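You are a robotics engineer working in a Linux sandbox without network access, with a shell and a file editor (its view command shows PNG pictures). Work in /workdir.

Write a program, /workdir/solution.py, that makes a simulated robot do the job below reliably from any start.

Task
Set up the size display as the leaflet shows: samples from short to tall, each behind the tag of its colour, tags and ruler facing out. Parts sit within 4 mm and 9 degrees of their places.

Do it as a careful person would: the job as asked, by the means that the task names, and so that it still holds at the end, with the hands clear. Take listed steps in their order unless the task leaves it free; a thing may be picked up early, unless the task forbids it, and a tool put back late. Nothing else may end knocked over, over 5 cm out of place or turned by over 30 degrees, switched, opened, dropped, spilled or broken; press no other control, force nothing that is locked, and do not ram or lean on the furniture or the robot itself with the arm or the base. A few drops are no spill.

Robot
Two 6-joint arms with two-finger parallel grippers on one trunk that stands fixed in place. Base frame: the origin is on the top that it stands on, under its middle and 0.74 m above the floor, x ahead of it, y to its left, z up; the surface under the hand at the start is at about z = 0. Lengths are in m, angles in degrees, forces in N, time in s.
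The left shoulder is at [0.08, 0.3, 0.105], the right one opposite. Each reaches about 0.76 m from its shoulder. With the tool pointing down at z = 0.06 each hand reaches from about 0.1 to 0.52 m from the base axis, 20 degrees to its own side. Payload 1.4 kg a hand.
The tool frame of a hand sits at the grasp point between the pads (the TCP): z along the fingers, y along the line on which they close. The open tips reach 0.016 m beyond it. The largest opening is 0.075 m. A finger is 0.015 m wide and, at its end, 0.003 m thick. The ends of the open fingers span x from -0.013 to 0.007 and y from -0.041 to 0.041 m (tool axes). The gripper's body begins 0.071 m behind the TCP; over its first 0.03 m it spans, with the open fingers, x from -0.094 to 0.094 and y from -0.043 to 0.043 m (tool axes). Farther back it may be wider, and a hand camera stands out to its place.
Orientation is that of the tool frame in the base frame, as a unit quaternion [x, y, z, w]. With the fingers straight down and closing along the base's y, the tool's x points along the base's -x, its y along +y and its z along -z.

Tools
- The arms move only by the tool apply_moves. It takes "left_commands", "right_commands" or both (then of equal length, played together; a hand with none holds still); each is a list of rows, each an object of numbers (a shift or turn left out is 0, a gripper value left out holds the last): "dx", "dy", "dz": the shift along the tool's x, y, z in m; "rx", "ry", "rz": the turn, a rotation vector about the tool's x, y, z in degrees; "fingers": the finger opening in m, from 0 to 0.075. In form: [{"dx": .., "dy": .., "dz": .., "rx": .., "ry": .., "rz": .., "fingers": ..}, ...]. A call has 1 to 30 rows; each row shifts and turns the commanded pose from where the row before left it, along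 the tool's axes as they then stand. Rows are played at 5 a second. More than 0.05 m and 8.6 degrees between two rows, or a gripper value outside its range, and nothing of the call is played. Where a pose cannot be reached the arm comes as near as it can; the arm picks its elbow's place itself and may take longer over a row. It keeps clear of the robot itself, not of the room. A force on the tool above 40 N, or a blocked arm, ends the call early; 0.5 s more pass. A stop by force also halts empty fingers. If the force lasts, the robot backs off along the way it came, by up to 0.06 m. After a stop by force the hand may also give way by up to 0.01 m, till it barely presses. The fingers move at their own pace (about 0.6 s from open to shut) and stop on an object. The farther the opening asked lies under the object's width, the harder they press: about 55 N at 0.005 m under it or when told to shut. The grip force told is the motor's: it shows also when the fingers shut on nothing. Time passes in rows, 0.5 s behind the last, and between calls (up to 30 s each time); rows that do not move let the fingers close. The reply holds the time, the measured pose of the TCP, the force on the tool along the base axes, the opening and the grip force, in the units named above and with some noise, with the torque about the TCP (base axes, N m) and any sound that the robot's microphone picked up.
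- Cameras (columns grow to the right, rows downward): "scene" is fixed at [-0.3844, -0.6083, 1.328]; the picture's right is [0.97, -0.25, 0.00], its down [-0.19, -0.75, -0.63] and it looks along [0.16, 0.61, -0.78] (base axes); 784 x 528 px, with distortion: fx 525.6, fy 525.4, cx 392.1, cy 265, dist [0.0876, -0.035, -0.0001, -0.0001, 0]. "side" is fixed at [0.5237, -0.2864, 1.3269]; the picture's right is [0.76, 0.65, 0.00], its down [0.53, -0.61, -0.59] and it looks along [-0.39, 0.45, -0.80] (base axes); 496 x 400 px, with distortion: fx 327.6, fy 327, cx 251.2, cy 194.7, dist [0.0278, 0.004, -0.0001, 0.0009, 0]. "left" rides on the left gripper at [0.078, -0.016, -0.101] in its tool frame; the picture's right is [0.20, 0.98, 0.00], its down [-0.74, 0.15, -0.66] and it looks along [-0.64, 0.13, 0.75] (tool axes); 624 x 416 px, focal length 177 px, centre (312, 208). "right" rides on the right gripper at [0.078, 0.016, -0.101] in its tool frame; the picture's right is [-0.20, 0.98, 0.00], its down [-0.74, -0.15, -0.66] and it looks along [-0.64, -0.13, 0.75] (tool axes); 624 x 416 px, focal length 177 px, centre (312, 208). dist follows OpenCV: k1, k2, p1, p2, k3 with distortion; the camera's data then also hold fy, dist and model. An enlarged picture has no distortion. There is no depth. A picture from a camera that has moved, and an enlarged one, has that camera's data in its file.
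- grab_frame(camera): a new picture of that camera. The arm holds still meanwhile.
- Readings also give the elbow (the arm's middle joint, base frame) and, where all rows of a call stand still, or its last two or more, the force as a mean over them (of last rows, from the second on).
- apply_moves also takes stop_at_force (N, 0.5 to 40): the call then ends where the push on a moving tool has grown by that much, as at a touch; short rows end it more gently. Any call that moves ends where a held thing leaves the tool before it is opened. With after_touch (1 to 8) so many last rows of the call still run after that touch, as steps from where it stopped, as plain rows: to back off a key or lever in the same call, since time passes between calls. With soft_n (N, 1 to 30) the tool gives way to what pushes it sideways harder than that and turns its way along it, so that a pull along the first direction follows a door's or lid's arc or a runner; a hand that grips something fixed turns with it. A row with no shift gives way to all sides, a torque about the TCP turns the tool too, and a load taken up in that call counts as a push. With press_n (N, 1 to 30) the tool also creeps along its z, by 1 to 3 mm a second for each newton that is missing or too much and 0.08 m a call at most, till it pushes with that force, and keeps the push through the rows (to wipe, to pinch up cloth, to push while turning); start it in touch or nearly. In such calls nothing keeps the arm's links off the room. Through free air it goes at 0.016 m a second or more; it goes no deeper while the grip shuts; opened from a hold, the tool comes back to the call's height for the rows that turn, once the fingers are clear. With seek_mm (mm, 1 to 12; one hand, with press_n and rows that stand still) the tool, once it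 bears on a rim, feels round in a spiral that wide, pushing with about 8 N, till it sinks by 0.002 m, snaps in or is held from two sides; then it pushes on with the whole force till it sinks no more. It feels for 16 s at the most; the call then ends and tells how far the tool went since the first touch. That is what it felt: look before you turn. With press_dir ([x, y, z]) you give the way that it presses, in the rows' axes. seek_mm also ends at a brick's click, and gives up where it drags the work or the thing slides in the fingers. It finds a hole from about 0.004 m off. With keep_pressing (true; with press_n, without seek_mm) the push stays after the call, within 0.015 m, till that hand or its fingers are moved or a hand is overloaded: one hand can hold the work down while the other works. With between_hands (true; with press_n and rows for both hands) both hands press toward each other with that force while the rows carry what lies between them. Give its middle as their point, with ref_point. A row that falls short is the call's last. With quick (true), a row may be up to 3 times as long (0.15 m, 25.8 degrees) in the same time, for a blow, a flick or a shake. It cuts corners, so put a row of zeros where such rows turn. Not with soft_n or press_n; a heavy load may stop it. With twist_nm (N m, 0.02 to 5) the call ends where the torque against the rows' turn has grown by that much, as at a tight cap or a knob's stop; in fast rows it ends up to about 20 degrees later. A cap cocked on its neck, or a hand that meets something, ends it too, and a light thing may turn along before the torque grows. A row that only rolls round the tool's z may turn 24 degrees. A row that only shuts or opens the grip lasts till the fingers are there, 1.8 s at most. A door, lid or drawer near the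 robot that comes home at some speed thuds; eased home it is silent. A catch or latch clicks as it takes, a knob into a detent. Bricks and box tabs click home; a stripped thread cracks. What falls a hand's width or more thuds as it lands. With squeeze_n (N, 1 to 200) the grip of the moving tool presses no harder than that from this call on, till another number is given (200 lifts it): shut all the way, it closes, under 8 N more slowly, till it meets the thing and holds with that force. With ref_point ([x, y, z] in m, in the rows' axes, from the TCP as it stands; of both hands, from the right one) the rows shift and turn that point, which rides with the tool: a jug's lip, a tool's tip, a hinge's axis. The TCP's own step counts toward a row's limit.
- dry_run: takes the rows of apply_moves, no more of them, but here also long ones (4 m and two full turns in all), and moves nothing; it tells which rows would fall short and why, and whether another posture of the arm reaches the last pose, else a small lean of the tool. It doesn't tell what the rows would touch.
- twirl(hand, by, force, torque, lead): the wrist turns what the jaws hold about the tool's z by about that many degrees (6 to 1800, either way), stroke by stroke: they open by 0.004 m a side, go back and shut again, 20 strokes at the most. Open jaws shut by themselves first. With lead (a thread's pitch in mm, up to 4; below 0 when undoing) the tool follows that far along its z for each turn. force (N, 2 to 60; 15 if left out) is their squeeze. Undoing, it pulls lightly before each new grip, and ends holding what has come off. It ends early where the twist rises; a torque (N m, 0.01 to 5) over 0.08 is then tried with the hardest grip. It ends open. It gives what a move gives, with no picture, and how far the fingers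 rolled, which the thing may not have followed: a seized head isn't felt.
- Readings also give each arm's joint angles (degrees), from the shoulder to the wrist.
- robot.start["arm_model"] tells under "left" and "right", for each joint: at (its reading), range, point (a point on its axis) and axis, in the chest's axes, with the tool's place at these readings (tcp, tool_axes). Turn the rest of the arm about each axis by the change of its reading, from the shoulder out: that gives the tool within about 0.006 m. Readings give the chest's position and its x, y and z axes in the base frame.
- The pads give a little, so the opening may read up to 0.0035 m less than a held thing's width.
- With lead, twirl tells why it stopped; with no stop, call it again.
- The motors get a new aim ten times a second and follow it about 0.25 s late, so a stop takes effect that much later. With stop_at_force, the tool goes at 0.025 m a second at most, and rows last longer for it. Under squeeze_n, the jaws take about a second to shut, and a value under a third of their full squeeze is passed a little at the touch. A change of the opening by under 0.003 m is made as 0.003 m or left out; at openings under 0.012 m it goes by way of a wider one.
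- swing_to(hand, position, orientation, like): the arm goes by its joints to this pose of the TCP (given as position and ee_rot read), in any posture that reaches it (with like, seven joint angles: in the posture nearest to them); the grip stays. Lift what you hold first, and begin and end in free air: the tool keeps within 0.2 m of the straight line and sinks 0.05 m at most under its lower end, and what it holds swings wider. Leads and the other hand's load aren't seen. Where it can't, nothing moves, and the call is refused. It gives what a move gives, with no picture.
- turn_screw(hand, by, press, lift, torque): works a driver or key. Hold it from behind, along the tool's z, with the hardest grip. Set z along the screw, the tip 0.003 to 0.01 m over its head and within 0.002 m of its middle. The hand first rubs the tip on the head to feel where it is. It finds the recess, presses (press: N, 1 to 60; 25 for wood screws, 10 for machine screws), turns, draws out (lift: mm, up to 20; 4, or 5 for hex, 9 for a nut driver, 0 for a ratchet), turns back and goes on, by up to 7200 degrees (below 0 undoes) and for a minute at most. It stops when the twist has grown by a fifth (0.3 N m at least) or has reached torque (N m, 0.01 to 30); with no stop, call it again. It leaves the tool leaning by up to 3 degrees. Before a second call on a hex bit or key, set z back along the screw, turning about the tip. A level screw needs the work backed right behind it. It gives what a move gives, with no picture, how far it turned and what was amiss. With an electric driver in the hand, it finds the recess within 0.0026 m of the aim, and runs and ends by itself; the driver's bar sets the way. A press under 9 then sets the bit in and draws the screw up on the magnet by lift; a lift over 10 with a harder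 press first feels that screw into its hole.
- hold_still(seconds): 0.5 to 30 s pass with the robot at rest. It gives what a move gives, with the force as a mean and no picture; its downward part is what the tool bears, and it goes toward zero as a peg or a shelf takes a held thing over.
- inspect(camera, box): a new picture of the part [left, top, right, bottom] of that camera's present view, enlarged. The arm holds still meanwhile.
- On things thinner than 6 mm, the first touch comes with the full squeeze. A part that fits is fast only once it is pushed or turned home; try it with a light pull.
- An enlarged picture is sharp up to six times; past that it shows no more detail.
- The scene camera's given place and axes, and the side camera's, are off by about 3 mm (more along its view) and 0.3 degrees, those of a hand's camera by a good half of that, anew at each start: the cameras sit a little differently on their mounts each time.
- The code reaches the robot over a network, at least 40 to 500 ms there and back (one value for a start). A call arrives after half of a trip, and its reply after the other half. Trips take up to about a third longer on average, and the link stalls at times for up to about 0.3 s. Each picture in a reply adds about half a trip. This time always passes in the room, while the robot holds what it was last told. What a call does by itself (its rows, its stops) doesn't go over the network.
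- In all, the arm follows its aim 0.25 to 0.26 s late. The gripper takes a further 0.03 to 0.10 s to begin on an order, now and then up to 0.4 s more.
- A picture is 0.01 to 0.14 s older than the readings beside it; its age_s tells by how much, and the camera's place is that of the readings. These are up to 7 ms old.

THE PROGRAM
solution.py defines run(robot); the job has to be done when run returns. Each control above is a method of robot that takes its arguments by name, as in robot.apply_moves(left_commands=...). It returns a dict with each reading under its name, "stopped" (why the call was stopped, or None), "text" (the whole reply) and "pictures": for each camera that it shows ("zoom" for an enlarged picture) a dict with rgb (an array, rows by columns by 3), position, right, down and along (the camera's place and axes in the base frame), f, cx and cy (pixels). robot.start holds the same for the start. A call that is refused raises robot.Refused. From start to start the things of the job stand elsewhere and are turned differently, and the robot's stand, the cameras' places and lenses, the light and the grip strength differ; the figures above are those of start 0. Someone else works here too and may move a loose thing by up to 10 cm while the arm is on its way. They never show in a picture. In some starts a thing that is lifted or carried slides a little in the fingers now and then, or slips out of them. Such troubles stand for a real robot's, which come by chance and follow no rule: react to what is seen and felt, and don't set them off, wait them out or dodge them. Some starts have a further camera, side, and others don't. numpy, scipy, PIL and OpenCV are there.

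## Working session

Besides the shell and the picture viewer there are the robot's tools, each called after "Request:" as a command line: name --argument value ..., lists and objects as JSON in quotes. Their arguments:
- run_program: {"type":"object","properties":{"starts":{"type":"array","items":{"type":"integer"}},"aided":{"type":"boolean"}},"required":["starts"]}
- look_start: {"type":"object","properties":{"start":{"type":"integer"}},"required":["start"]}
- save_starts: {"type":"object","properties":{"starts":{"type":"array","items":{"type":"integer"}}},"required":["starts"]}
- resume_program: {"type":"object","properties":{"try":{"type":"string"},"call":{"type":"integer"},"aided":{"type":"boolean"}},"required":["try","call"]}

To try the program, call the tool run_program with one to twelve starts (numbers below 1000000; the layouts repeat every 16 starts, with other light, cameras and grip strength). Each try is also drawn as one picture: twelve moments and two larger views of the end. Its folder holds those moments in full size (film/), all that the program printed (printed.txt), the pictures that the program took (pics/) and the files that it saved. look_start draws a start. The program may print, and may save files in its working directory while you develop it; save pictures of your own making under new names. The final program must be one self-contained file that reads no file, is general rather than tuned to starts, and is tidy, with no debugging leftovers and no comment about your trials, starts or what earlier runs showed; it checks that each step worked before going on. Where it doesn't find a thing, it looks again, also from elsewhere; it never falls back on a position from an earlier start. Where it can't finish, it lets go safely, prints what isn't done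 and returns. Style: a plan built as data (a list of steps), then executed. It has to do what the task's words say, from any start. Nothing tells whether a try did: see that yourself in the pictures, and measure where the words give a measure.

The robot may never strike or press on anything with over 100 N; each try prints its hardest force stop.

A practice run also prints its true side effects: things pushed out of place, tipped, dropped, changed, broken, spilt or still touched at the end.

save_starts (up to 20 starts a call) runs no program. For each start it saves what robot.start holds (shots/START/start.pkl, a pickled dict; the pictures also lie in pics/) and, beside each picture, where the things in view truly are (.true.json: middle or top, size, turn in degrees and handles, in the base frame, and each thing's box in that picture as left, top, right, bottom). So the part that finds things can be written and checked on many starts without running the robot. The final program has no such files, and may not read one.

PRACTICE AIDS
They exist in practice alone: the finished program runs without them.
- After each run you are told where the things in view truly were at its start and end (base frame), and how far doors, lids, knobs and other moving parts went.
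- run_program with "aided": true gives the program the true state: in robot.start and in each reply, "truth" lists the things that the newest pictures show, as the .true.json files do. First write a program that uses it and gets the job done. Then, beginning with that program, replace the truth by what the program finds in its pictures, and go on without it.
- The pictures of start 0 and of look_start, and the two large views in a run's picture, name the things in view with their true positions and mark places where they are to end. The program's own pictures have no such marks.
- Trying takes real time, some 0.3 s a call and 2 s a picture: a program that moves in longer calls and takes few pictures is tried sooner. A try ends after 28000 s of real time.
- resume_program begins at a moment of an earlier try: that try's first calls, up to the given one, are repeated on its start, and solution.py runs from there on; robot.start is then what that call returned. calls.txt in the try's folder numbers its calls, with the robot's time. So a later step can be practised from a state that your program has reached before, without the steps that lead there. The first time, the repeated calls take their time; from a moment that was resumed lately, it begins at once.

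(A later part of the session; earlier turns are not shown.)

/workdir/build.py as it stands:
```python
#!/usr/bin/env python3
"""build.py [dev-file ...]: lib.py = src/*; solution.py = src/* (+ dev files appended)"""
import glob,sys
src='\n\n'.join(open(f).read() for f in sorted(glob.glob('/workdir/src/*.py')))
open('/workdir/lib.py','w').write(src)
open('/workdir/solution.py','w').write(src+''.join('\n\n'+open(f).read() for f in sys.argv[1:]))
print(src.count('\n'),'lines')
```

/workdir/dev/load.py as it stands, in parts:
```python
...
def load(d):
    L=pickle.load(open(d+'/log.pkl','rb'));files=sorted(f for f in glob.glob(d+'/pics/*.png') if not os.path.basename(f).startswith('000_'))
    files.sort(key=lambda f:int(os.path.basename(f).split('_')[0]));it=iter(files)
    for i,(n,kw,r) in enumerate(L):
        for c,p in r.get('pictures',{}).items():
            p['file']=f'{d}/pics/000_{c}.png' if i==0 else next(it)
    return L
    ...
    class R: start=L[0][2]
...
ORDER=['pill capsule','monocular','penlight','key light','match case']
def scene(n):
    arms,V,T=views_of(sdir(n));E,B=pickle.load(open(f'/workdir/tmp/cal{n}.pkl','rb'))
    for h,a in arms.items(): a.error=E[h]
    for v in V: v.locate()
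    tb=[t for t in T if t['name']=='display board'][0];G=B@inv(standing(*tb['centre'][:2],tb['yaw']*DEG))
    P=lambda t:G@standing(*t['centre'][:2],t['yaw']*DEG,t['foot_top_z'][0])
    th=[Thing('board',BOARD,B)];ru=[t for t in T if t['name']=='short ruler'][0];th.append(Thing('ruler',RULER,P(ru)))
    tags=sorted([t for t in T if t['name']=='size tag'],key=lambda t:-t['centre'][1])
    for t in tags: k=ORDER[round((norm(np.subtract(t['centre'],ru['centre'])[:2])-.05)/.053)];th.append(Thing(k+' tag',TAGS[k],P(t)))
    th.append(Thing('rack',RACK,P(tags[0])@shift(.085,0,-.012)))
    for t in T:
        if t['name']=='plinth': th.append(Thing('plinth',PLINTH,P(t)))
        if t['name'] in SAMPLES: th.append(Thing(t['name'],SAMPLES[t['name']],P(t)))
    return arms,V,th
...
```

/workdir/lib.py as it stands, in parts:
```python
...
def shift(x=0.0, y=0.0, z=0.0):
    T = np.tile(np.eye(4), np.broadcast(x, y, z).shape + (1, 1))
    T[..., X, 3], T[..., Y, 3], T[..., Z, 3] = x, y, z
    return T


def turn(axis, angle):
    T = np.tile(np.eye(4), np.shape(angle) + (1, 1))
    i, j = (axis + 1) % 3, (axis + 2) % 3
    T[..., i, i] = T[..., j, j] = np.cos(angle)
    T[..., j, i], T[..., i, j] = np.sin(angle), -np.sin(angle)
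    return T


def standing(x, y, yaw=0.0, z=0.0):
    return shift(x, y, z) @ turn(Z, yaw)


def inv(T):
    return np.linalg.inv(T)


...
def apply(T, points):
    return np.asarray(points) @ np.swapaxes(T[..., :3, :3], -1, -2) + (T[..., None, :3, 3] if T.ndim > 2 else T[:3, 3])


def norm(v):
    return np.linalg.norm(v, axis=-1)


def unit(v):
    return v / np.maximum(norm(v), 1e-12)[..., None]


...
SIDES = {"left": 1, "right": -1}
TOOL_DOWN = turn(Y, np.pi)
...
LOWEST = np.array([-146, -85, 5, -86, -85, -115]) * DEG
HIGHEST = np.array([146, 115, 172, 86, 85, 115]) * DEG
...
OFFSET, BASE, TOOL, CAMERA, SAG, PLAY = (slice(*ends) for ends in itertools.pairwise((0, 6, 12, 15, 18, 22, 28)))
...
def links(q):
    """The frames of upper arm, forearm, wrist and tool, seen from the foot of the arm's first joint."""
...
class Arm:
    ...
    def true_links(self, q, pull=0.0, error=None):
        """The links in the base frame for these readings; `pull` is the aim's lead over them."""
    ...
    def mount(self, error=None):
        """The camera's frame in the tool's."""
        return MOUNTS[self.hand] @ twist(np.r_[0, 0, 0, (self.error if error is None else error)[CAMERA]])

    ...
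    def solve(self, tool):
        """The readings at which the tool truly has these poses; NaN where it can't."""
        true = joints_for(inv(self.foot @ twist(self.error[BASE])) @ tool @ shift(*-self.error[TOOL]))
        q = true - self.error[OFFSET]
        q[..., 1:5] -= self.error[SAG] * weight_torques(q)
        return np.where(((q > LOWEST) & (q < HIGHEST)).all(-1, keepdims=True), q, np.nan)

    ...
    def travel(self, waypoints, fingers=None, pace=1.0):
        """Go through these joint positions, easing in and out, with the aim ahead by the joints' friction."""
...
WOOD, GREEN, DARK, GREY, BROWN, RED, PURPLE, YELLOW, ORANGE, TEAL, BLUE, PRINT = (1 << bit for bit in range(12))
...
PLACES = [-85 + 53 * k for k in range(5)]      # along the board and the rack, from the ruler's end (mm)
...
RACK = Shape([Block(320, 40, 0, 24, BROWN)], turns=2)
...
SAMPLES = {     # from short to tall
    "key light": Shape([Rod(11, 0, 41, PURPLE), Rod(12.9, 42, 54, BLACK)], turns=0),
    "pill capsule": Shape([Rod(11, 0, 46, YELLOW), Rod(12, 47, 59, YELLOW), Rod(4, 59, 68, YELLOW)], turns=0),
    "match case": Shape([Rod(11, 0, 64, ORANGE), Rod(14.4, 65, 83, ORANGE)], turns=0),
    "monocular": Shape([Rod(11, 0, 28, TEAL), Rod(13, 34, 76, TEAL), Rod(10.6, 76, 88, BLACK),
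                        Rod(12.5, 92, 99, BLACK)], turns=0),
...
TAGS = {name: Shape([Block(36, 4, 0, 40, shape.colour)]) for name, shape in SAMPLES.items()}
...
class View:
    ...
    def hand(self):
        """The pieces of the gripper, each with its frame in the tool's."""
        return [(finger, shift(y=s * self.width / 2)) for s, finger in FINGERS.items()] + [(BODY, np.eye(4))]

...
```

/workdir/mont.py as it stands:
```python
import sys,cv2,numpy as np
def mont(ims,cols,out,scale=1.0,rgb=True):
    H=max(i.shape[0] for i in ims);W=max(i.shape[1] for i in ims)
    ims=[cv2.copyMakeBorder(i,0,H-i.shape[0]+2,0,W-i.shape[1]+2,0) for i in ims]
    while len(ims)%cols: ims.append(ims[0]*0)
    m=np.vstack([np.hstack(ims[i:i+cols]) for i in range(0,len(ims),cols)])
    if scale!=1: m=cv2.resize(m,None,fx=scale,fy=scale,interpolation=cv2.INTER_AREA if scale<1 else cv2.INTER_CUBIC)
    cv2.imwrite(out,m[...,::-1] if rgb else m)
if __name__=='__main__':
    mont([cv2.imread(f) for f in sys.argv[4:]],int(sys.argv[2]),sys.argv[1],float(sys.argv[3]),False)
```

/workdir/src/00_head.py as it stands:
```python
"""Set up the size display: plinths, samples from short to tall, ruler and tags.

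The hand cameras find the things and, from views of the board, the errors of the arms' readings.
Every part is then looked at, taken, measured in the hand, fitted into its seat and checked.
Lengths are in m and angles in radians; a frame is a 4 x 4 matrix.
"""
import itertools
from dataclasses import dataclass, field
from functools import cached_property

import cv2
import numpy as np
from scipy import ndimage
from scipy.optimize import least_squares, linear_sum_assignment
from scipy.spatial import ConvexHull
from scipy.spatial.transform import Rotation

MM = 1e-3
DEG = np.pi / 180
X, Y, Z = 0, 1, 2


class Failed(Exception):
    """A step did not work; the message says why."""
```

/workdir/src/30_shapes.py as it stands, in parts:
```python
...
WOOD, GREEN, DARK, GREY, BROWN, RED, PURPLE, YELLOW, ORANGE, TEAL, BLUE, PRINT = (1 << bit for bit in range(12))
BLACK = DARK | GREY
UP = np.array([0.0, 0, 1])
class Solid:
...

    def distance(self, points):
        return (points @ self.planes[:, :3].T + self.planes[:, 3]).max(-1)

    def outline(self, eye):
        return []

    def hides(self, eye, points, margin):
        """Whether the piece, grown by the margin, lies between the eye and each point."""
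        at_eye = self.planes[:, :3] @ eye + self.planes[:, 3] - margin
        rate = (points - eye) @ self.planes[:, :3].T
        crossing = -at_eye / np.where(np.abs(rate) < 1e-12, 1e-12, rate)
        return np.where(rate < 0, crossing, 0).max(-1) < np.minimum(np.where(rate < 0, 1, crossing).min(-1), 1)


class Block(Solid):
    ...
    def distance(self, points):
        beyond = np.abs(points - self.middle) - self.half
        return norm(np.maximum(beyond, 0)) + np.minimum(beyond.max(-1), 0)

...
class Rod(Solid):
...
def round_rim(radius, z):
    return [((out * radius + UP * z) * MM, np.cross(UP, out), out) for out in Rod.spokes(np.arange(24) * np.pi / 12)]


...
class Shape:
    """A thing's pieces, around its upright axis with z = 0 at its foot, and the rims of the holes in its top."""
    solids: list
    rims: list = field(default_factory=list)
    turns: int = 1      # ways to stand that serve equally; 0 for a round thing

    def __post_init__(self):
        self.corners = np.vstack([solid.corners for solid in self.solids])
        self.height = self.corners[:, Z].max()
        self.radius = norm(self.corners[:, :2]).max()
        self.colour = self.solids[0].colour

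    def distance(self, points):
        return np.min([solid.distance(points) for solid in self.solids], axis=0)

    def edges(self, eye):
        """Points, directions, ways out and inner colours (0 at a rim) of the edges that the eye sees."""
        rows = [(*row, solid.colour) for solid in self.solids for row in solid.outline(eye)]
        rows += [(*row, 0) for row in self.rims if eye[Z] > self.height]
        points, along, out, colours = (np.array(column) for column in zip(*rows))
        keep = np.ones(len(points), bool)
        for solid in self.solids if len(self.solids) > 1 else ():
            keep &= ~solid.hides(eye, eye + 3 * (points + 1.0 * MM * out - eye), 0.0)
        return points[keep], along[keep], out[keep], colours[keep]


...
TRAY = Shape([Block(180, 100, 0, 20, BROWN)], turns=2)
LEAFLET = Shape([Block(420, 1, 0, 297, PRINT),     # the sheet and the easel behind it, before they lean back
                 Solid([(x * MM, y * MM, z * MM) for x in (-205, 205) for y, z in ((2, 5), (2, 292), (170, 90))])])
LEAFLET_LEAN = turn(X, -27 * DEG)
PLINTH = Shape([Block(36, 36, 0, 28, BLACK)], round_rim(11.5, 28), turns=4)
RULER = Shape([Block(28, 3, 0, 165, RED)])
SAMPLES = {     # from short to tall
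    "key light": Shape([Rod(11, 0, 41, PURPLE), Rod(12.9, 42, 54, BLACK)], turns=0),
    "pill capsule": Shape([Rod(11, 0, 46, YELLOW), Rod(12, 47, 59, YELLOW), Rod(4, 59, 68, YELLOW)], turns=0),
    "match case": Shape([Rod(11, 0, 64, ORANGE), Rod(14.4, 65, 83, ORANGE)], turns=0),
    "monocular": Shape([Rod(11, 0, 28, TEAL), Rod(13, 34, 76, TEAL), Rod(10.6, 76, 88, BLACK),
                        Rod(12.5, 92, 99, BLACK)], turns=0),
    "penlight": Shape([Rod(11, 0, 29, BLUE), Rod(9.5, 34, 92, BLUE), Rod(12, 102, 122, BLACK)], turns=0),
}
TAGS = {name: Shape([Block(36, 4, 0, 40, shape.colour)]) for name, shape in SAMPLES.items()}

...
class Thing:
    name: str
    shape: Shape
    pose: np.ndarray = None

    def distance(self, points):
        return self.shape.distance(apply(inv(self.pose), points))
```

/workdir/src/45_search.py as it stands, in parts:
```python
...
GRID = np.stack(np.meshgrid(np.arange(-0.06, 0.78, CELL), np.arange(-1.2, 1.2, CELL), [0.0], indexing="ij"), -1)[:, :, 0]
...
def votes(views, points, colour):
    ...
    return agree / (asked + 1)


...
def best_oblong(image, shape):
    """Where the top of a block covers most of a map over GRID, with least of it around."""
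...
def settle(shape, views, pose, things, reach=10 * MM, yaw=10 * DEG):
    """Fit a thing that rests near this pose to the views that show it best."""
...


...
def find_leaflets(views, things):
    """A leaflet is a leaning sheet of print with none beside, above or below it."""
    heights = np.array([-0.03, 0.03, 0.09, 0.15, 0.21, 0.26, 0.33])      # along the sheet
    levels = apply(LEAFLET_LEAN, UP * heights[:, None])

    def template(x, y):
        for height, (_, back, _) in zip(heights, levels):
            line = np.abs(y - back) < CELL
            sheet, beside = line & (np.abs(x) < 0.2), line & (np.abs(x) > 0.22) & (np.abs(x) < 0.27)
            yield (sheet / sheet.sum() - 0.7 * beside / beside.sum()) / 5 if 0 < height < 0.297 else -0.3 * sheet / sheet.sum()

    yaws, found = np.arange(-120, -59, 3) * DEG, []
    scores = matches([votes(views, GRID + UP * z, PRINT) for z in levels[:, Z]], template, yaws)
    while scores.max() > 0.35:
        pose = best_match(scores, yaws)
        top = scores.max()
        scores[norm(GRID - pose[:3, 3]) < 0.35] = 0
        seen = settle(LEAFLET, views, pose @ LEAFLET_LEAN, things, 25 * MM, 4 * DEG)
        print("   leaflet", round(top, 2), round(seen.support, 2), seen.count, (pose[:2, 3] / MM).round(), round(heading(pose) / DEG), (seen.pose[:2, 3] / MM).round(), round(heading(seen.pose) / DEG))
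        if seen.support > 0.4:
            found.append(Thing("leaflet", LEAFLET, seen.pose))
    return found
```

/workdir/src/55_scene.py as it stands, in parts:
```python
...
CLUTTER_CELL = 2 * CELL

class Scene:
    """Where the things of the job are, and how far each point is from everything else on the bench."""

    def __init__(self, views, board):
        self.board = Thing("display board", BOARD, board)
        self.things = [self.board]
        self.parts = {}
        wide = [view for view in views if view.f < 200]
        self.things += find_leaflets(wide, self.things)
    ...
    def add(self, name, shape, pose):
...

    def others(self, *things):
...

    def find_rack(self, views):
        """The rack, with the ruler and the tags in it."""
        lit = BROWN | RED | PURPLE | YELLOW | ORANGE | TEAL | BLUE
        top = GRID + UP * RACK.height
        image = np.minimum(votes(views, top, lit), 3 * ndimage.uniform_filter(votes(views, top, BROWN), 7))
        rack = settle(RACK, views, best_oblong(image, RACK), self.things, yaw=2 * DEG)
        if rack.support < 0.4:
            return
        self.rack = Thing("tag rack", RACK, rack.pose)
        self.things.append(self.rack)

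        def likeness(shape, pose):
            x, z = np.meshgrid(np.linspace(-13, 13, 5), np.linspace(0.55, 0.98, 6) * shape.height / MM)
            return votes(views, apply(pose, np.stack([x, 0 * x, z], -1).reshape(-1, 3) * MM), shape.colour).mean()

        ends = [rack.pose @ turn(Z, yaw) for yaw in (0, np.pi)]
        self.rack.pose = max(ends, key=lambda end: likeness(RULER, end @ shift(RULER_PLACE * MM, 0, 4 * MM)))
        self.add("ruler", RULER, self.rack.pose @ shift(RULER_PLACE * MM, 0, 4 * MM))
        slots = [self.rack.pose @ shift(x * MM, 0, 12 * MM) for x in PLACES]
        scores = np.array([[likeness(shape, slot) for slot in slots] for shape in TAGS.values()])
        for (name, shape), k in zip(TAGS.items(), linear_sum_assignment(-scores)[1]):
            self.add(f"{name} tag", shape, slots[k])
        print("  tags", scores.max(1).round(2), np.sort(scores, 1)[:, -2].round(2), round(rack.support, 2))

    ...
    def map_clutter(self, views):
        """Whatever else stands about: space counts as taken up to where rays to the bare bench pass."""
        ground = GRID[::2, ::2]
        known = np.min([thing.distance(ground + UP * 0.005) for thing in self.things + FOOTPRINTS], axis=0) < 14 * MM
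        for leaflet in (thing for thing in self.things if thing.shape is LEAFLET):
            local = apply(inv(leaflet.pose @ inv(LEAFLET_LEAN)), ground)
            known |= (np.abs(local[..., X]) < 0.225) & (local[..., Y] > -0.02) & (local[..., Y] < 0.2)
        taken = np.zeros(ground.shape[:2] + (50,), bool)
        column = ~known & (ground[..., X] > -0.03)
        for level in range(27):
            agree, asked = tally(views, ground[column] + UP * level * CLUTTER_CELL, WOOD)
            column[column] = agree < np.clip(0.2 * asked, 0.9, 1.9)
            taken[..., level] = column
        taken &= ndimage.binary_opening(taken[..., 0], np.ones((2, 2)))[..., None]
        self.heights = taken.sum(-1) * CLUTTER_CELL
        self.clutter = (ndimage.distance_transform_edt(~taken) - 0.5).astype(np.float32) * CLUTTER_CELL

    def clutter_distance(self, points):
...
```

```bash
cd /workdir; export OMP_NUM_THREADS=1; python3 - <<'E'
p='src/00_head.py';s=open(p).read()
s=s.replace("from scipy.spatial import ConvexHull\n","from scipy.sparse.csgraph import dijkstra\nfrom scipy.spatial import ConvexHull\n")
open(p,'w').write(s)

p='src/30_shapes.py';s=open(p).read()
s=s.replace('''    turns: int = 1      # ways to stand that serve equally; 0 for a round thing

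''','''    turns: int = 1      # ways to stand that serve equally; 0 for a round thing
    holds: tuple = ()   # heights at which the pads may take it (mm)

''')
s=s.replace('''    def distance(self, points):
        return np.min([solid.distance(points) for solid in self.solids], axis=0)
''','''    def distance(self, points):
        return np.min([solid.distance(points) for solid in self.solids], axis=0)

    @cached_property
    def skin(self):
        """Points all over the surface, some 12 mm apart."""
        left = np.vstack([a + (b - a) * t for solid in self.solids for a, b in itertools.combinations(solid.corners, 2)
                          for t in np.linspace(0, 1, int(norm(b - a) / (6 * MM)) + 2)])
        left, points = np.vstack([self.corners, left[self.distance(left) > -1 * MM]]), []
        while len(left):
            points.append(left[0])
            left = left[norm(left - left[0]) > 12 * MM]
        return np.array(points)
''')
s=s.replace('round_rim(11.5, 28), turns=4)','round_rim(11.5, 28), turns=4, holds=(24,))')
s=s.replace('RULER = Shape([Block(28, 3, 0, 165, RED)])','RULER = Shape([Block(28, 3, 0, 165, RED)], holds=(85, 105, 125))')
s=s.replace('Rod(12.9, 42, 54, BLACK)], turns=0)','Rod(12.9, 42, 54, BLACK)], turns=0, holds=(47,))')
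s=s.replace('Rod(4, 59, 68, YELLOW)], turns=0)','Rod(4, 59, 68, YELLOW)], turns=0, holds=(53,))')
s=s.replace('Rod(14.4, 65, 83, ORANGE)], turns=0)','Rod(14.4, 65, 83, ORANGE)], turns=0, holds=(74,))')
s=s.replace('Rod(12.5, 92, 99, BLACK)], turns=0)','Rod(12.5, 92, 99, BLACK)], turns=0, holds=(66,))')
s=s.replace('Rod(12, 102, 122, BLACK)], turns=0)','Rod(12, 102, 122, BLACK)], turns=0, holds=(111,))')
s=s.replace('Shape([Block(36, 4, 0, 40, shape.colour)])','Shape([Block(36, 4, 0, 40, shape.colour)], holds=(31,))')
s=s.replace('''    pose: np.ndarray = None

''','''    pose: np.ndarray = None
    berth: float = 0.0      # extra room to leave round it

''')
open(p,'w').write(s)
p='src/45_search.py';s=open(p).read()
s=s.replace('Thing("leaflet", LEAFLET, seen.pose))','Thing("leaflet", LEAFLET, seen.pose, berth=8 * MM))')
s=s.replace('        top = scores.max()\n','')
s=''.join(l for l in s.splitlines(True) if 'print("   leaflet' not in l)
open(p,'w').write(s)
E
cat > src/60_planner.py <<'E'
# ---------------------------------------------------------------- keeping clear

# Balls (x, y, z, radius) that cover the upper arm, the forearm and the wrist, each in its own frame.
ARM_BALLS = [np.array(balls) * MM for balls in (
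    [(x, 0, z, 29) for z in range(60, 280, 30) for x in (-8, 16)],
    [(0, 0, 0, 40), (25, 0, 35, 36)] + [(x, 0, 60, 34) for x in range(55, 250, 32)],
    [(0, 0, 0, 38), (0, 0, -74, 34), (38, 0, -74, 35), (25, 0, -35, 32)])]
# For a finger: z, some x, the radius, and how far the middle lies behind the pad (mm).
FINGER_BALLS = [(13, (1, 6), 3, 1.5), (3, (-9, -2, 5), 3.5, 2), (-9, (-19, -6, 5), 4.5, 3), (-22, (-30, -12, 3), 7, 6),
                (-37, (-46, -28, -12, 2), 10, 9), (-58, (-86, -65, -44, -23, -2), 14, 13)]
BODY_BALLS = ([(x, y, -80, 17) for x in (-80, -55, -30, -5) for y in (-30, 0, 30)]
              + [(-44, 0, z, 36) for z in (-115, -150, -185)])
CAMERA_BALLS = [(15, -3, -115, 14), (40, -8, -115, 15), (60, -13, -113, 15), (80, -18, -112, 22)]     # left hand
UPPER_ARM = Shape([Block(78, 52, 0, 264, 0)])
FOREARM = Shape([Block(320, 70, -40, 100, 0)])
SHOULDER = Shape([Block(102, 42, -105, 43, 0)])
FIXTURES = [Thing("mast", Shape([Rod(30, 0, 900, 0), Rod(55, 0, 100, 0)]))] + [
    Thing("arm's foot", Shape([Block(90, 230, 0, 30, 0)]), shift(0.06, 0.3 * side)) for side in SIDES.values()]
FIXTURES[0].pose = np.eye(4)
LEAST_GAP, TRAVEL_GAP = 2 * MM, 22 * MM
JOINT_REACH = np.array([0.35, 0.35, 0.3, 0.22, 0.17, 0.1])      # how far a turn of each joint moves the hand
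RANDOM = np.random.default_rng(0)


def hand_balls(side, opening):
    fingers = [(x, s * (opening / 2 / MM + behind), z, radius)
               for z, xs, radius, behind in FINGER_BALLS for x in xs for s in (-1, 1)]
    return np.vstack([fingers, BODY_BALLS, np.multiply(CAMERA_BALLS, [1, side, 1, 1])]) * MM


class Room:
    """The space in which an arm moves, with its fingers at some opening and perhaps a load in them."""

    def __init__(self, scene, arm, opening, load=None, ignore=()):
        self.scene, self.arm, self.opening = scene, arm, opening
        self.hand = hand_balls(arm.side, opening)
        if load is not None:
            self.hand = np.vstack([self.hand, np.pad(load, ((0, 0), (0, 1)))])
        self.things = scene.others(*ignore)
        for other in (other for other in scene.arms if other is not arm):
            upper, fore, _, tool = other.true_links(other.read)
            self.things += [Thing("arm", UPPER_ARM, upper, 15 * MM), Thing("arm", FOREARM, fore @ shift(0.12), 15 * MM),
                            Thing("arm", Shape([Block(220, 100, -250, 20, 0)]), tool, 15 * MM),
                            Thing("arm", Shape([Rod(70, -105, 45, 0)]), other.foot, 15 * MM)]

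    def gaps(self, q):
        """For each joint position, the gaps to the bench, the clutter, the robot itself and each thing."""
        groups = ARM_BALLS + [self.hand]
        centres = np.concatenate([apply(frame, balls[:, :3]) for frame, balls in zip(self.arm.true_links(q), groups)], 1)
        radii = np.concatenate([balls[:, 3] for balls in groups])
        gaps = [(centres[..., Z] - radii).min(1), (self.scene.clutter_distance(centres) - radii).min(1),
                np.minimum(self.own_gap(q), self.own_gap(q + self.arm.error[OFFSET]))]
        for thing in self.things:
            local = apply(inv(thing.pose), centres)
            near = norm(local - UP * thing.shape.height / 2) < np.hypot(thing.shape.radius, thing.shape.height) + 0.07
            gap = np.ones(near.shape)
            gap[near] = thing.shape.distance(local[near])
            gaps.append((gap - radii).min(1) - thing.berth)
        return np.stack(gaps, -1)

    def own_gap(self, q):
        """The shapes of the robot are drawn with room to spare, so the hand may enter them a little."""
        upper, _, _, tool = links(q)
        frames = [(UPPER_ARM, upper @ shift(0.004)), (SHOULDER, turn(Z, q[:, 0]) @ shift(0.016))]
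        frames += [(thing.shape, inv(self.arm.foot) @ thing.pose) for thing in FIXTURES]
        return 5 * MM + np.min([(shape.distance(apply(inv(frame) @ tool, self.hand[:, :3])) - self.hand[:, 3]).min(1)
                                for shape, frame in frames], axis=0)

    def risk(self, q):
        """A cost that grows as gaps narrow and joints near their ends; infinite where the arm can't be."""
        flat = q.reshape(-1, 6)
        cost = np.full(len(flat), np.inf)
        reached = np.isfinite(flat).all(-1)
        if reached.any():
            gaps = self.gaps(flat[reached])
            ends = np.exp(-np.minimum(flat - LOWEST, HIGHEST - flat)[reached] / (3 * DEG)).sum(-1)
            cost[reached] = np.where(gaps.min(-1) > LEAST_GAP, np.exp(-np.maximum(gaps, 0) / (6 * MM)).sum(-1) + ends, np.inf)
        return cost.reshape(q.shape[:-1])

    def route(self, goal):
        """Joint positions that lead to the goal: the shortest, lowest clear way through random stops."""
        ends = np.array([self.arm.read, goal])
        tips, tight = self.arm.tool(ends)[:, :3, 3], self.gaps(ends).min(-1) - 1.5 * MM

        def clear(q):
            away = norm(self.arm.tool(q)[:, None, :3, 3] - tips)
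            return self.gaps(q).min(-1) >= np.minimum(TRAVEL_GAP, (tight + 0.2 * away).min(-1))

        def passable(a, b):
            return clear(np.linspace(a, b, int(norm((b - a) * JOINT_REACH) / (8 * MM)) + 3)).all()

        if passable(*ends):
            return [goal]
        for spread in (0.03, 0.06, 0.1, 0.15, 0.2):
            stops = ends[0] + np.clip(RANDOM.uniform(-0.2, 1.2, (500, 1)), 0, 1) * (goal - ends[0])
            stops += RANDOM.normal(size=(500, 6)) * RANDOM.uniform(0.2, 1, (500, 1)) * spread / JOINT_REACH
            stops = np.clip(stops, LOWEST + 2 * DEG, HIGHEST - 2 * DEG)
            stops = np.vstack([ends, stops[clear(stops)][:150]])
            height = np.maximum(self.arm.tool(stops)[:, Z, 3] - 0.08, 0)
            cost = norm((stops[:, None] - stops) * JOINT_REACH) * (1 + 3 * (height[:, None] + height)) + 0.02
            cost, passed = cost ** 1.2, set()
            for _ in range(250):
                before, way = dijkstra(cost, indices=1, return_predecessors=True)[1], [0]
                while way[-1] != 1 and before[way[-1]] >= 0:
                    way.append(before[way[-1]])
                if way[-1] != 1:
                    break
                for a, b in itertools.pairwise(way):
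                    if (a, b) not in passed and not passable(stops[a], stops[b]):
                        cost[a, b] = cost[b, a] = 0
                        break
                    passed.add((a, b))
                else:
                    return stops[way[1:]]
        raise Failed(f"the {self.arm.hand} arm has no clear way")

    def go(self, goal, pace=1.0):
        return self.arm.travel(self.route(goal), pace=pace)


def line(tool, way, count=5):
    """Tool frames from this one on along a straight way."""
    return shift(*np.linspace(np.zeros(3), way, count).T) @ tool


# ---------------------------------------------------------------- choosing a grip

PAD = shift(z=6 * MM)       # the middle of the pads' touch, in the tool's frame
SPARE = 16 * MM             # how much wider than a part the fingers open


@dataclass
class Seat:
    """Where a part's foot is to rest, and how deep that lies in its holder."""
    holder: Thing
    local: np.ndarray
    depth: float

    @property
    def pose(self):
        return self.holder.pose @ self.local


@dataclass
class Grip:
    arm: Arm
    tool: np.ndarray        # the tool's frame in the part's
    width: float
    cost: float = 0.0


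def variants(shape):
    """The turns about its axis that leave a part looking the same."""
    count = shape.turns or 24
    return turn(Z, np.arange(count) * 2 * np.pi / count)


def grips_of(shape):
    """Tool frames for holding a part, the part's width between the pads for each, and how awkward it is."""
    yaws = np.arange(0, 360, 90) if shape.turns == 1 else [0]
    rows = []
    for height, yaw, tilt in itertools.product(shape.holds, yaws, range(-80, 81, 8)):
        frame = standing(0, 0, yaw * DEG, height * MM)
        width = 2 * (0.1 - shape.distance(apply(frame, [0, 0.1, 0])))
        by_edges = shape.turns == 1 and yaw % 180 == 90
        rows.append((frame @ turn(Y, -tilt * DEG) @ TOOL_DOWN @ inv(PAD), width, (tilt / 70) ** 2 + 0.5 * by_edges))
    return [np.array(column) for column in zip(*rows)]


def way_out(scene, arm, part, tool, width):
    """The best straight way for the open hand to leave a part (or to come to it), and its risk."""
    room, best = Room(scene, arm, width + SPARE), (np.inf, None)
    shut = hand_balls(arm.side, 0.0)
    across = unit(tool[:3, X] * [1, 1, 0])
    for way in (-tool[:3, Z], UP, unit(UP + across), unit(UP - across), across, -across):
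        for length in (0.03, 0.045, 0.06, 0.08):
            if (part.distance(apply(tool, shut[:, :3]) + way * length) - shut[:, 3]).min() > 12 * MM:
                risks = room.risk(arm.solve(line(tool, way * length)))
                best = min(best, (risks.mean() + 2 * risks[-1] + 3 * length, way * length), key=lambda pair: pair[0])
                break
    return best


def station_costs(scene, arm, part, pose, rise, tools, widths):
    """What it costs to hold a part at this pose and to lift it from there, for each grip and variant."""
    frames = pose @ variants(part.shape) @ tools[:, None]
    q = arm.solve(np.stack([frames, shift(z=rise) @ frames]))
    q[:, ~np.isfinite(q).all((0, -1))] = np.nan
    costs = np.zeros(frames.shape[:2])
    for width in np.unique(widths):
        alike = widths == width
        costs[alike] = Room(scene, arm, width + SPARE, ignore=[part]).risk(q[:, alike]).sum(0)
    view = (frames @ arm.mount())[..., :3, 3] - pose[:3, 3]
    slant = np.arccos(unit(view)[..., Z])
    return costs + (np.maximum(slant - 55 * DEG, 0) / (20 * DEG)) ** 2 + (np.maximum(20 * DEG - slant, 0) / (30 * DEG)) ** 2
E
python3 build.py; cd dev; cat >> load.py <<'E'
def fake_scene(n):
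    arms,V,th=scene(n);S=Scene.__new__(Scene);S.arms=list(arms.values());S.board=th[0];S.things=list(th)
    S.things+=[Thing('leaflet',LEAFLET,p,8*MM) for p in pickle.load(open(f'/workdir/tmp/leaf{n}.pkl','rb'))]
    pen=[t for t in th if t.name=='penlight'][0]
    W=[v for v in V if v.f<200]
    tray=settle(TRAY,V,best_oblong(votes(V,GRID+UP*.02,BROWN)*(norm(GRID-pen.pose[:3,3])<.16)*(th[[t.name for t in th].index('rack')].distance(GRID)>.005),TRAY),S.things,yaw=2*DEG);S.things.append(Thing('tray',TRAY,tray.pose))
    S.map_clutter(W);return S,V
E
cat > t_fake.py <<'E'
from load import *
for n in map(int,sys.argv[1:]):
    S,V=fake_scene(n)
    for a in S.arms: a.robot=None
    pickle.dump(S,open(f'/workdir/tmp/fake{n}.pkl','wb'))
    im=cv2.applyColorMap((S.heights/.27*255).astype(np.uint8),cv2.COLORMAP_TURBO)[...,::-1].copy();im[S.heights==0]=235;im=cv2.resize(im,None,fx=2,fy=2,interpolation=cv2.INTER_NEAREST)
    for t in S.things:
        c=((apply(t.pose,t.shape.corners)[:,:2]-GRID[0,0,:2])/CLUTTER_CELL+.5)*2;cv2.polylines(im,[cv2.convexHull(c[:,::-1].astype(np.int32))],True,(0,0,0))
    cv2.imwrite(f'/workdir/tmp/map{n:02d}.png',im[::-1,::-1,::-1][:,20:-40])
E
sed -i 's/^class Scene:/class Scene:/' ../src/55_scene.py; (python3 t_fake.py 0 1 2 3 4 5 6 7 > ../tmp/o1 2>&1 &  python3 t_fake.py 8 9 10 11 12 13 14 15 > ../tmp/o2 2>&1; wait); tail -3 ../tmp/o1 ../tmp/o2 2>/dev/null; cd ..; python3 mont.py tmp/a.png 4 1 tmp/map??.png
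```

```text
1058 lines
```

View /workdir/tmp/a.png

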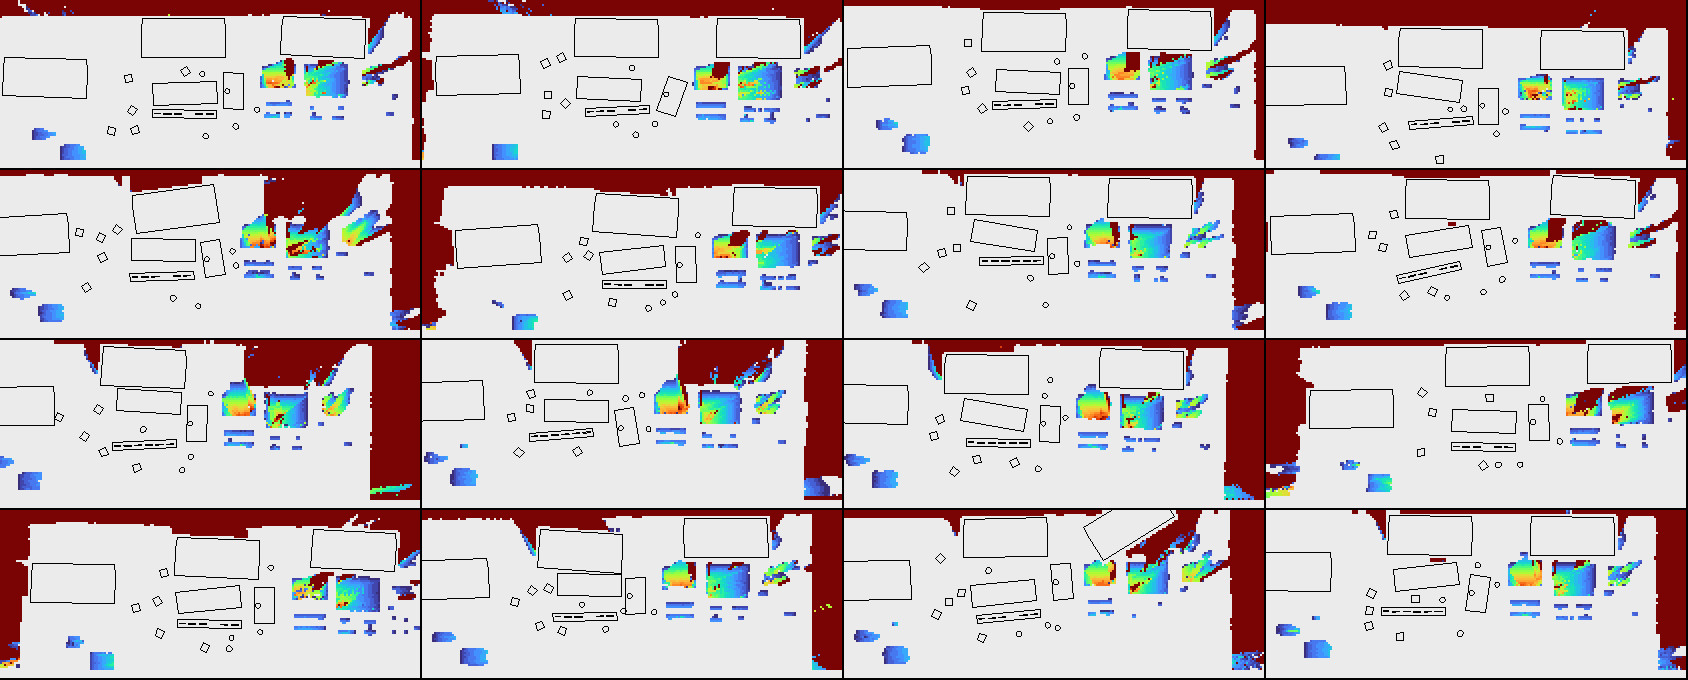

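```bash
cd /workdir; export OMP_NUM_THREADS=1; python3 - <<'E'
p='src/55_scene.py';s=open(p).read()
s=s.replace('''        for leaflet in (thing for thing in self.things if thing.shape is LEAFLET):
''','''        backdrop = np.full(known.shape, WOOD)
        for leaflet in (thing for thing in self.things if thing.shape is LEAFLET):
''')
s=s.replace('''(local[..., Y] < 0.2)
''','''(local[..., Y] < 0.2)
            backdrop[(np.abs(local[..., X]) < 0.225) & (np.abs(local[..., Y]) < 0.08)] |= PRINT
''')
s=s.replace("level * CLUTTER_CELL, WOOD)","level * CLUTTER_CELL, backdrop[column])")
s=s.replace('''    def find_rack(self''','''    def depth_of(self, part):
        """How deep a part stands in whatever holds it."""
        foot = part.pose[:3, 3] + UP * 3 * MM
        return max([thing.pose[Z, 3] + thing.shape.height - part.pose[Z, 3]
                    for thing in self.others(part) if thing.distance(foot) < 0], default=0.0)

    def find_rack(self''')
open(p,'w').write(s)
p='src/60_planner.py';s=open(p).read()
s=s.replace('''SPARE = 16 * MM             # how much wider than a part the fingers open
''','''SPARE = 16 * MM             # how much wider than a part the fingers open
HOVER = 16 * MM             # how high over its holder a part comes and goes
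''')
s=s.replace("def station_costs(scene, arm, part, pose, rise, tools, widths):","def station_costs(scene, arm, part, pose, depth, tools, widths):")
s=s.replace("shift(z=rise) @ frames","shift(z=depth + HOVER) @ frames")
s+='''

def choose_grip(scene, part, start, end):
    """The best grip for carrying a part from one station (a pose and a depth) to another, or None."""
    tools, widths, awkward = grips_of(part.shape)
    options = []
    for arm in scene.arms:
        first, last = (station_costs(scene, arm, part, *station, tools, widths) for station in (start, end))
        costs = first + (last.min(1) + awkward)[:, None]
        for k, variant in zip(*np.unravel_index(np.argsort(costs, None)[:20], costs.shape)):
            options.append((costs[k, variant], arm, k, variant, last[k].argmin()))
    grips = []
    for cost, arm, k, *turned in sorted(options, key=lambda option: option[0]):
        if np.isinf(cost) or len(grips) == 5:
            break
        held = variants(part.shape)[turned] @ tools[k]
        for (pose, _), tool in zip((start, end), held):
            cost += way_out(scene, arm, part, pose, pose @ tool, widths[k])[0]
        if np.isfinite(cost):
            grips.append(Grip(arm, held[0], widths[k], cost))
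    return min(grips, key=lambda grip: grip.cost, default=None)
'''
s=s.replace('''def way_out(scene, arm, part, tool, width):
    """The best straight way for the open hand to leave a part (or to come to it), and its risk."""
    room, best = Room(scene, arm, width + SPARE), (np.inf, None)
''','''def way_out(scene, arm, part, pose, tool, width):
    """The risk of the best straight way for the open hand to leave a part at this pose, and that way."""
    room, best = Room(scene, arm, width + SPARE, ignore=[part]), (np.inf, None)
    part = Thing(part.name, part.shape, pose)
    room.things.append(part)
''')
open(p,'w').write(s)
E
python3 build.py; cd dev; cat > t_plan.py <<'E'
from load import *
import time
def desc(g,pose):
    T=pose@g.tool;q=g.arm.solve(T);L=g.tool
    return '%s t%+d%s c%.1f'%(g.arm.hand[0],round(np.degrees(np.arctan2(-L[2,0],-L[2,2]))*-1),'' if g.width<.03 or g.width==.036 else '',g.cost)
def job(n):
    S=pickle.load(open(f'/workdir/tmp/fake{n}.pkl','rb'));B=S.board;P={t.name:t for t in S.things}
    pl=[t for t in S.things if t.shape.turns==4];steps=[(p,Seat(B,shift(x*MM,.02,.018),.01)) for p,x in zip(pl,PLACES)]
    steps+=[(P[k],Seat(p,shift(z=.008),.02)) for k,p in zip(SAMPLES,pl)]+[(P['ruler'],Seat(B,shift(-.135,.02,.008),.02))]
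    steps+=[(P[k+' tag'],Seat(B,shift(x*MM,-.04,.016),.012)) for k,x in zip(SAMPLES,PLACES)]
    out=[];t0=time.time()
    for part,seat in steps:
        g=choose_grip(S,part,(part.pose,S.depth_of(part)),(seat.pose,seat.depth))
        if g is None: out.append(part.name+' NONE')
        else:
            a=g.arm;s=desc(g,part.pose)+('E' if part.shape.turns==1 and g.width>.01 else '')
            try:
                T=part.pose@g.tool;w=way_out(S,a,part,part.pose,T,g.width)[1];q=a.solve(shift(*w)@T);r1=Room(S,a,g.width+SPARE).route(q)
                a.read=a.solve(shift(z=S.depth_of(part)+HOVER)@T)
                c=station_costs(S,a,part,seat.pose,seat.depth,g.tool[None],np.array([g.width]))[0];pose=seat.pose@variants(part.shape)[c.argmin()];T=pose@g.tool
                r2=Room(S,a,g.width,apply(inv(g.tool),part.shape.skin),[part]).route(a.solve(shift(z=seat.depth+HOVER)@T))
                a.read=a.solve(shift(*way_out(S,a,part,pose,T,g.width)[1])@T);s+=' %d%d'%(len(r1),len(r2))
                part.pose=seat.pose
                if a.side<0 or n in(5,11,12): q=np.array([60*a.side,-30,90,85,0,0])*DEG;Room(S,a,g.width+SPARE).route(q);a.read=q
            except Failed as e: s+=' '+str(e)
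            out.append(s)
        part.pose=seat.pose
    print(n,' | '.join(out),'  %ds'%(time.time()-t0),flush=True)
for n in map(int,sys.argv[1:]): job(n)
E
python3 t_fake.py 7 15;  (python3 t_plan.py 0 1 2 3 4 5 6 7 > ../tmp/o1 2>&1 &  python3 t_plan.py 8 9 10 11 12 13 14 15 > ../tmp/o2 2>&1; wait); cat ../tmp/o1 ../tmp/o2
```

```text
1090 lines
Traceback (most recent call last):
  File "/workdir/dev/t_plan.py", line 29, in <module>
    for n in map(int,sys.argv[1:]): job(n)
                                    ~~~^^^
  File "/workdir/dev/t_plan.py", line 10, in job
    steps+=[(P[k+' tag'],Seat(B,shift(x*MM,-.04,.016),.012)) for k,x in zip(SAMPLES,PLACES)]
             ~^^^^^^^^^^
KeyError: 'penlight tag'
8 l t+16 c1.7 13 | l t+0 c2.4 44 | l t+16 c2.9 25 | l t+8 c1.8 33 | plinth NONE | l t+16 c1.2 36 | l t-24 c1.0 14 | l t-16 c0.8 33 | l t-16 c0.9 56 | l t-24 c0.9 65 | ruler NONE | l t+0 c3.2 75 | l t+8 c2.8 55 | l t+8 c2.7 43 | l t+16 c3.6 43 | l t+8 c5.5 54   160s
9 l t-24 c1.9 13 | l t-16 c2.0 35 | l t-8 c2.0 44 | l t+0 c2.1 33 | l t-8 c1.9 54 | l t-24 c1.0 23 | l t-16 c0.8 45 | l t-24 c0.8 13 | l t-16 c1.1 23 | l t-24 c0.9 43 | l t-24 c1.5E 63 | l t+0 c2.1 32 | l t-8 c1.9 34 | l t+0 c2.0 12 | l t-16 c2.9 14 | l t+16 c2.5 14   73s
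10 l t+0 c1.7 13 | l t+16 c1.6 65 | l t+8 c2.2 43 | l t-8 c1.8 44 | l t+0 c1.7 the left arm has no clear way | l t-16 c1.0 45 | l t-16 c0.8 44 | l t-16 c0.8 66 | l t-32 c1.0 44 | l t-16 c0.9 32 | l t-40 c1.2 43 | l t-8 c2.3 34 | l t-8 c1.8 12 | l t+8 c2.0 13 | l t-16 c2.6 13 | l t+16 c1.7 12   57s
Traceback (most recent call last):
  File "/workdir/dev/t_plan.py", line 29, in <module>
    for n in map(int,sys.argv[1:]): job(n)
                                    ~~~^^^
  File "/workdir/dev/t_plan.py", line 10, in job
    steps+=[(P[k+' tag'],Seat(B,shift(x*MM,-.04,.016),.012)) for k,x in zip(SAMPLES,PLACES)]
             ~^^^^^^^^^^
KeyError: 'penlight tag'
```

```bash
cd /workdir/dev; export OMP_NUM_THREADS=1; python3 - <<'E'
s=open('load.py').read()
a=s.index("    for t in tags: k=ORDER");b=s.index("    for t in T:\n        if t['name']=='plinth'")
s=s[:a]+"""    R=P(tags[0]);R=R@shift(.135-norm(np.subtract(tags[0]['centre'],ru['centre'])[:2]),0,-.012)
    for k,x in zip(ORDER,PLACES): th.append(Thing(k+' tag',TAGS[k],R@shift(x*MM,0,.012)))
    th.append(Thing('rack',RACK,R))
"""+s[b:]
open('load.py','w').write(s)
E
(python3 t_fake.py 0 1 2 3 4 5 6 7 > ../tmp/o1 2>&1 &  python3 t_fake.py 8 9 10 11 12 13 14 15 > ../tmp/o2 2>&1; wait); python3 -m cProfile -s cumtime t_plan.py 10 | head -30 | cut -c1-150
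```

```text
10 l t+0 c1.7 13 | l t+16 c1.6 66 | l t+8 c2.2 34 | l t-8 c1.8 45 | l t+0 c1.7 the left arm has no clear way | l t-16 c1.0 the left arm has no clear w
         49802703 function calls (49777324 primitive calls) in 104.329 seconds

   Ordered by: cumulative time

   ncalls  tottime  percall  cumtime  percall filename:lineno(function)
    537/1    0.005    0.000  104.332  104.332 {built-in method builtins.exec}
        1    0.000    0.000  104.332  104.332 t_plan.py:1(<module>)
        1    0.006    0.006  103.889  103.889 t_plan.py:6(job)
       31    1.201    0.039   96.787    3.122 lib.py:951(route)
     9699    9.703    0.001   90.838    0.009 lib.py:917(gaps)
     8476    0.193    0.000   90.108    0.011 lib.py:956(clear)
     8429    0.084    0.000   85.844    0.010 lib.py:960(passable)
   349101    0.608    0.000   38.193    0.000 lib.py:330(distance)
  2231272   36.618    0.000   36.618    0.000 {method 'reduce' of 'numpy.ufunc' objects}
    19398    0.920    0.000   30.876    0.002 lib.py:932(own_gap)
   910762    0.660    0.000   25.995    0.000 lib.py:69(norm)
   910762    5.514    0.000   25.246    0.000 _linalg.py:2623(norm)
   271290    5.168    0.000   21.514    0.000 lib.py:256(distance)
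   486531    0.204    0.000   15.504    0.000 {method 'max' of 'numpy.ndarray' objects}
   487222    0.120    0.000   15.302    0.000 _methods.py:41(_amax)
   184697    1.794    0.000   12.691    0.000 lib.py:284(distance)
   390438   10.085    0.000   10.640    0.000 lib.py:65(apply)
    57821    1.850    0.000    9.629    0.000 lib.py:106(links)
    18579    0.480    0.000    8.943    0.000 lib.py:161(true_links)
       16    0.006    0.000    5.942    0.371 lib.py:1072(choose_grip)
     1213    0.043    0.000    5.675    0.005 lib.py:940(risk)
   389374    2.252    0.000    5.659    0.000 lib.py:36(turn)
      192    0.024    0.000    5.315    0.028 lib.py:1042(way_out)
   408564    0.281    0.000    4.806    0.000 lib.py:48(inv)
```

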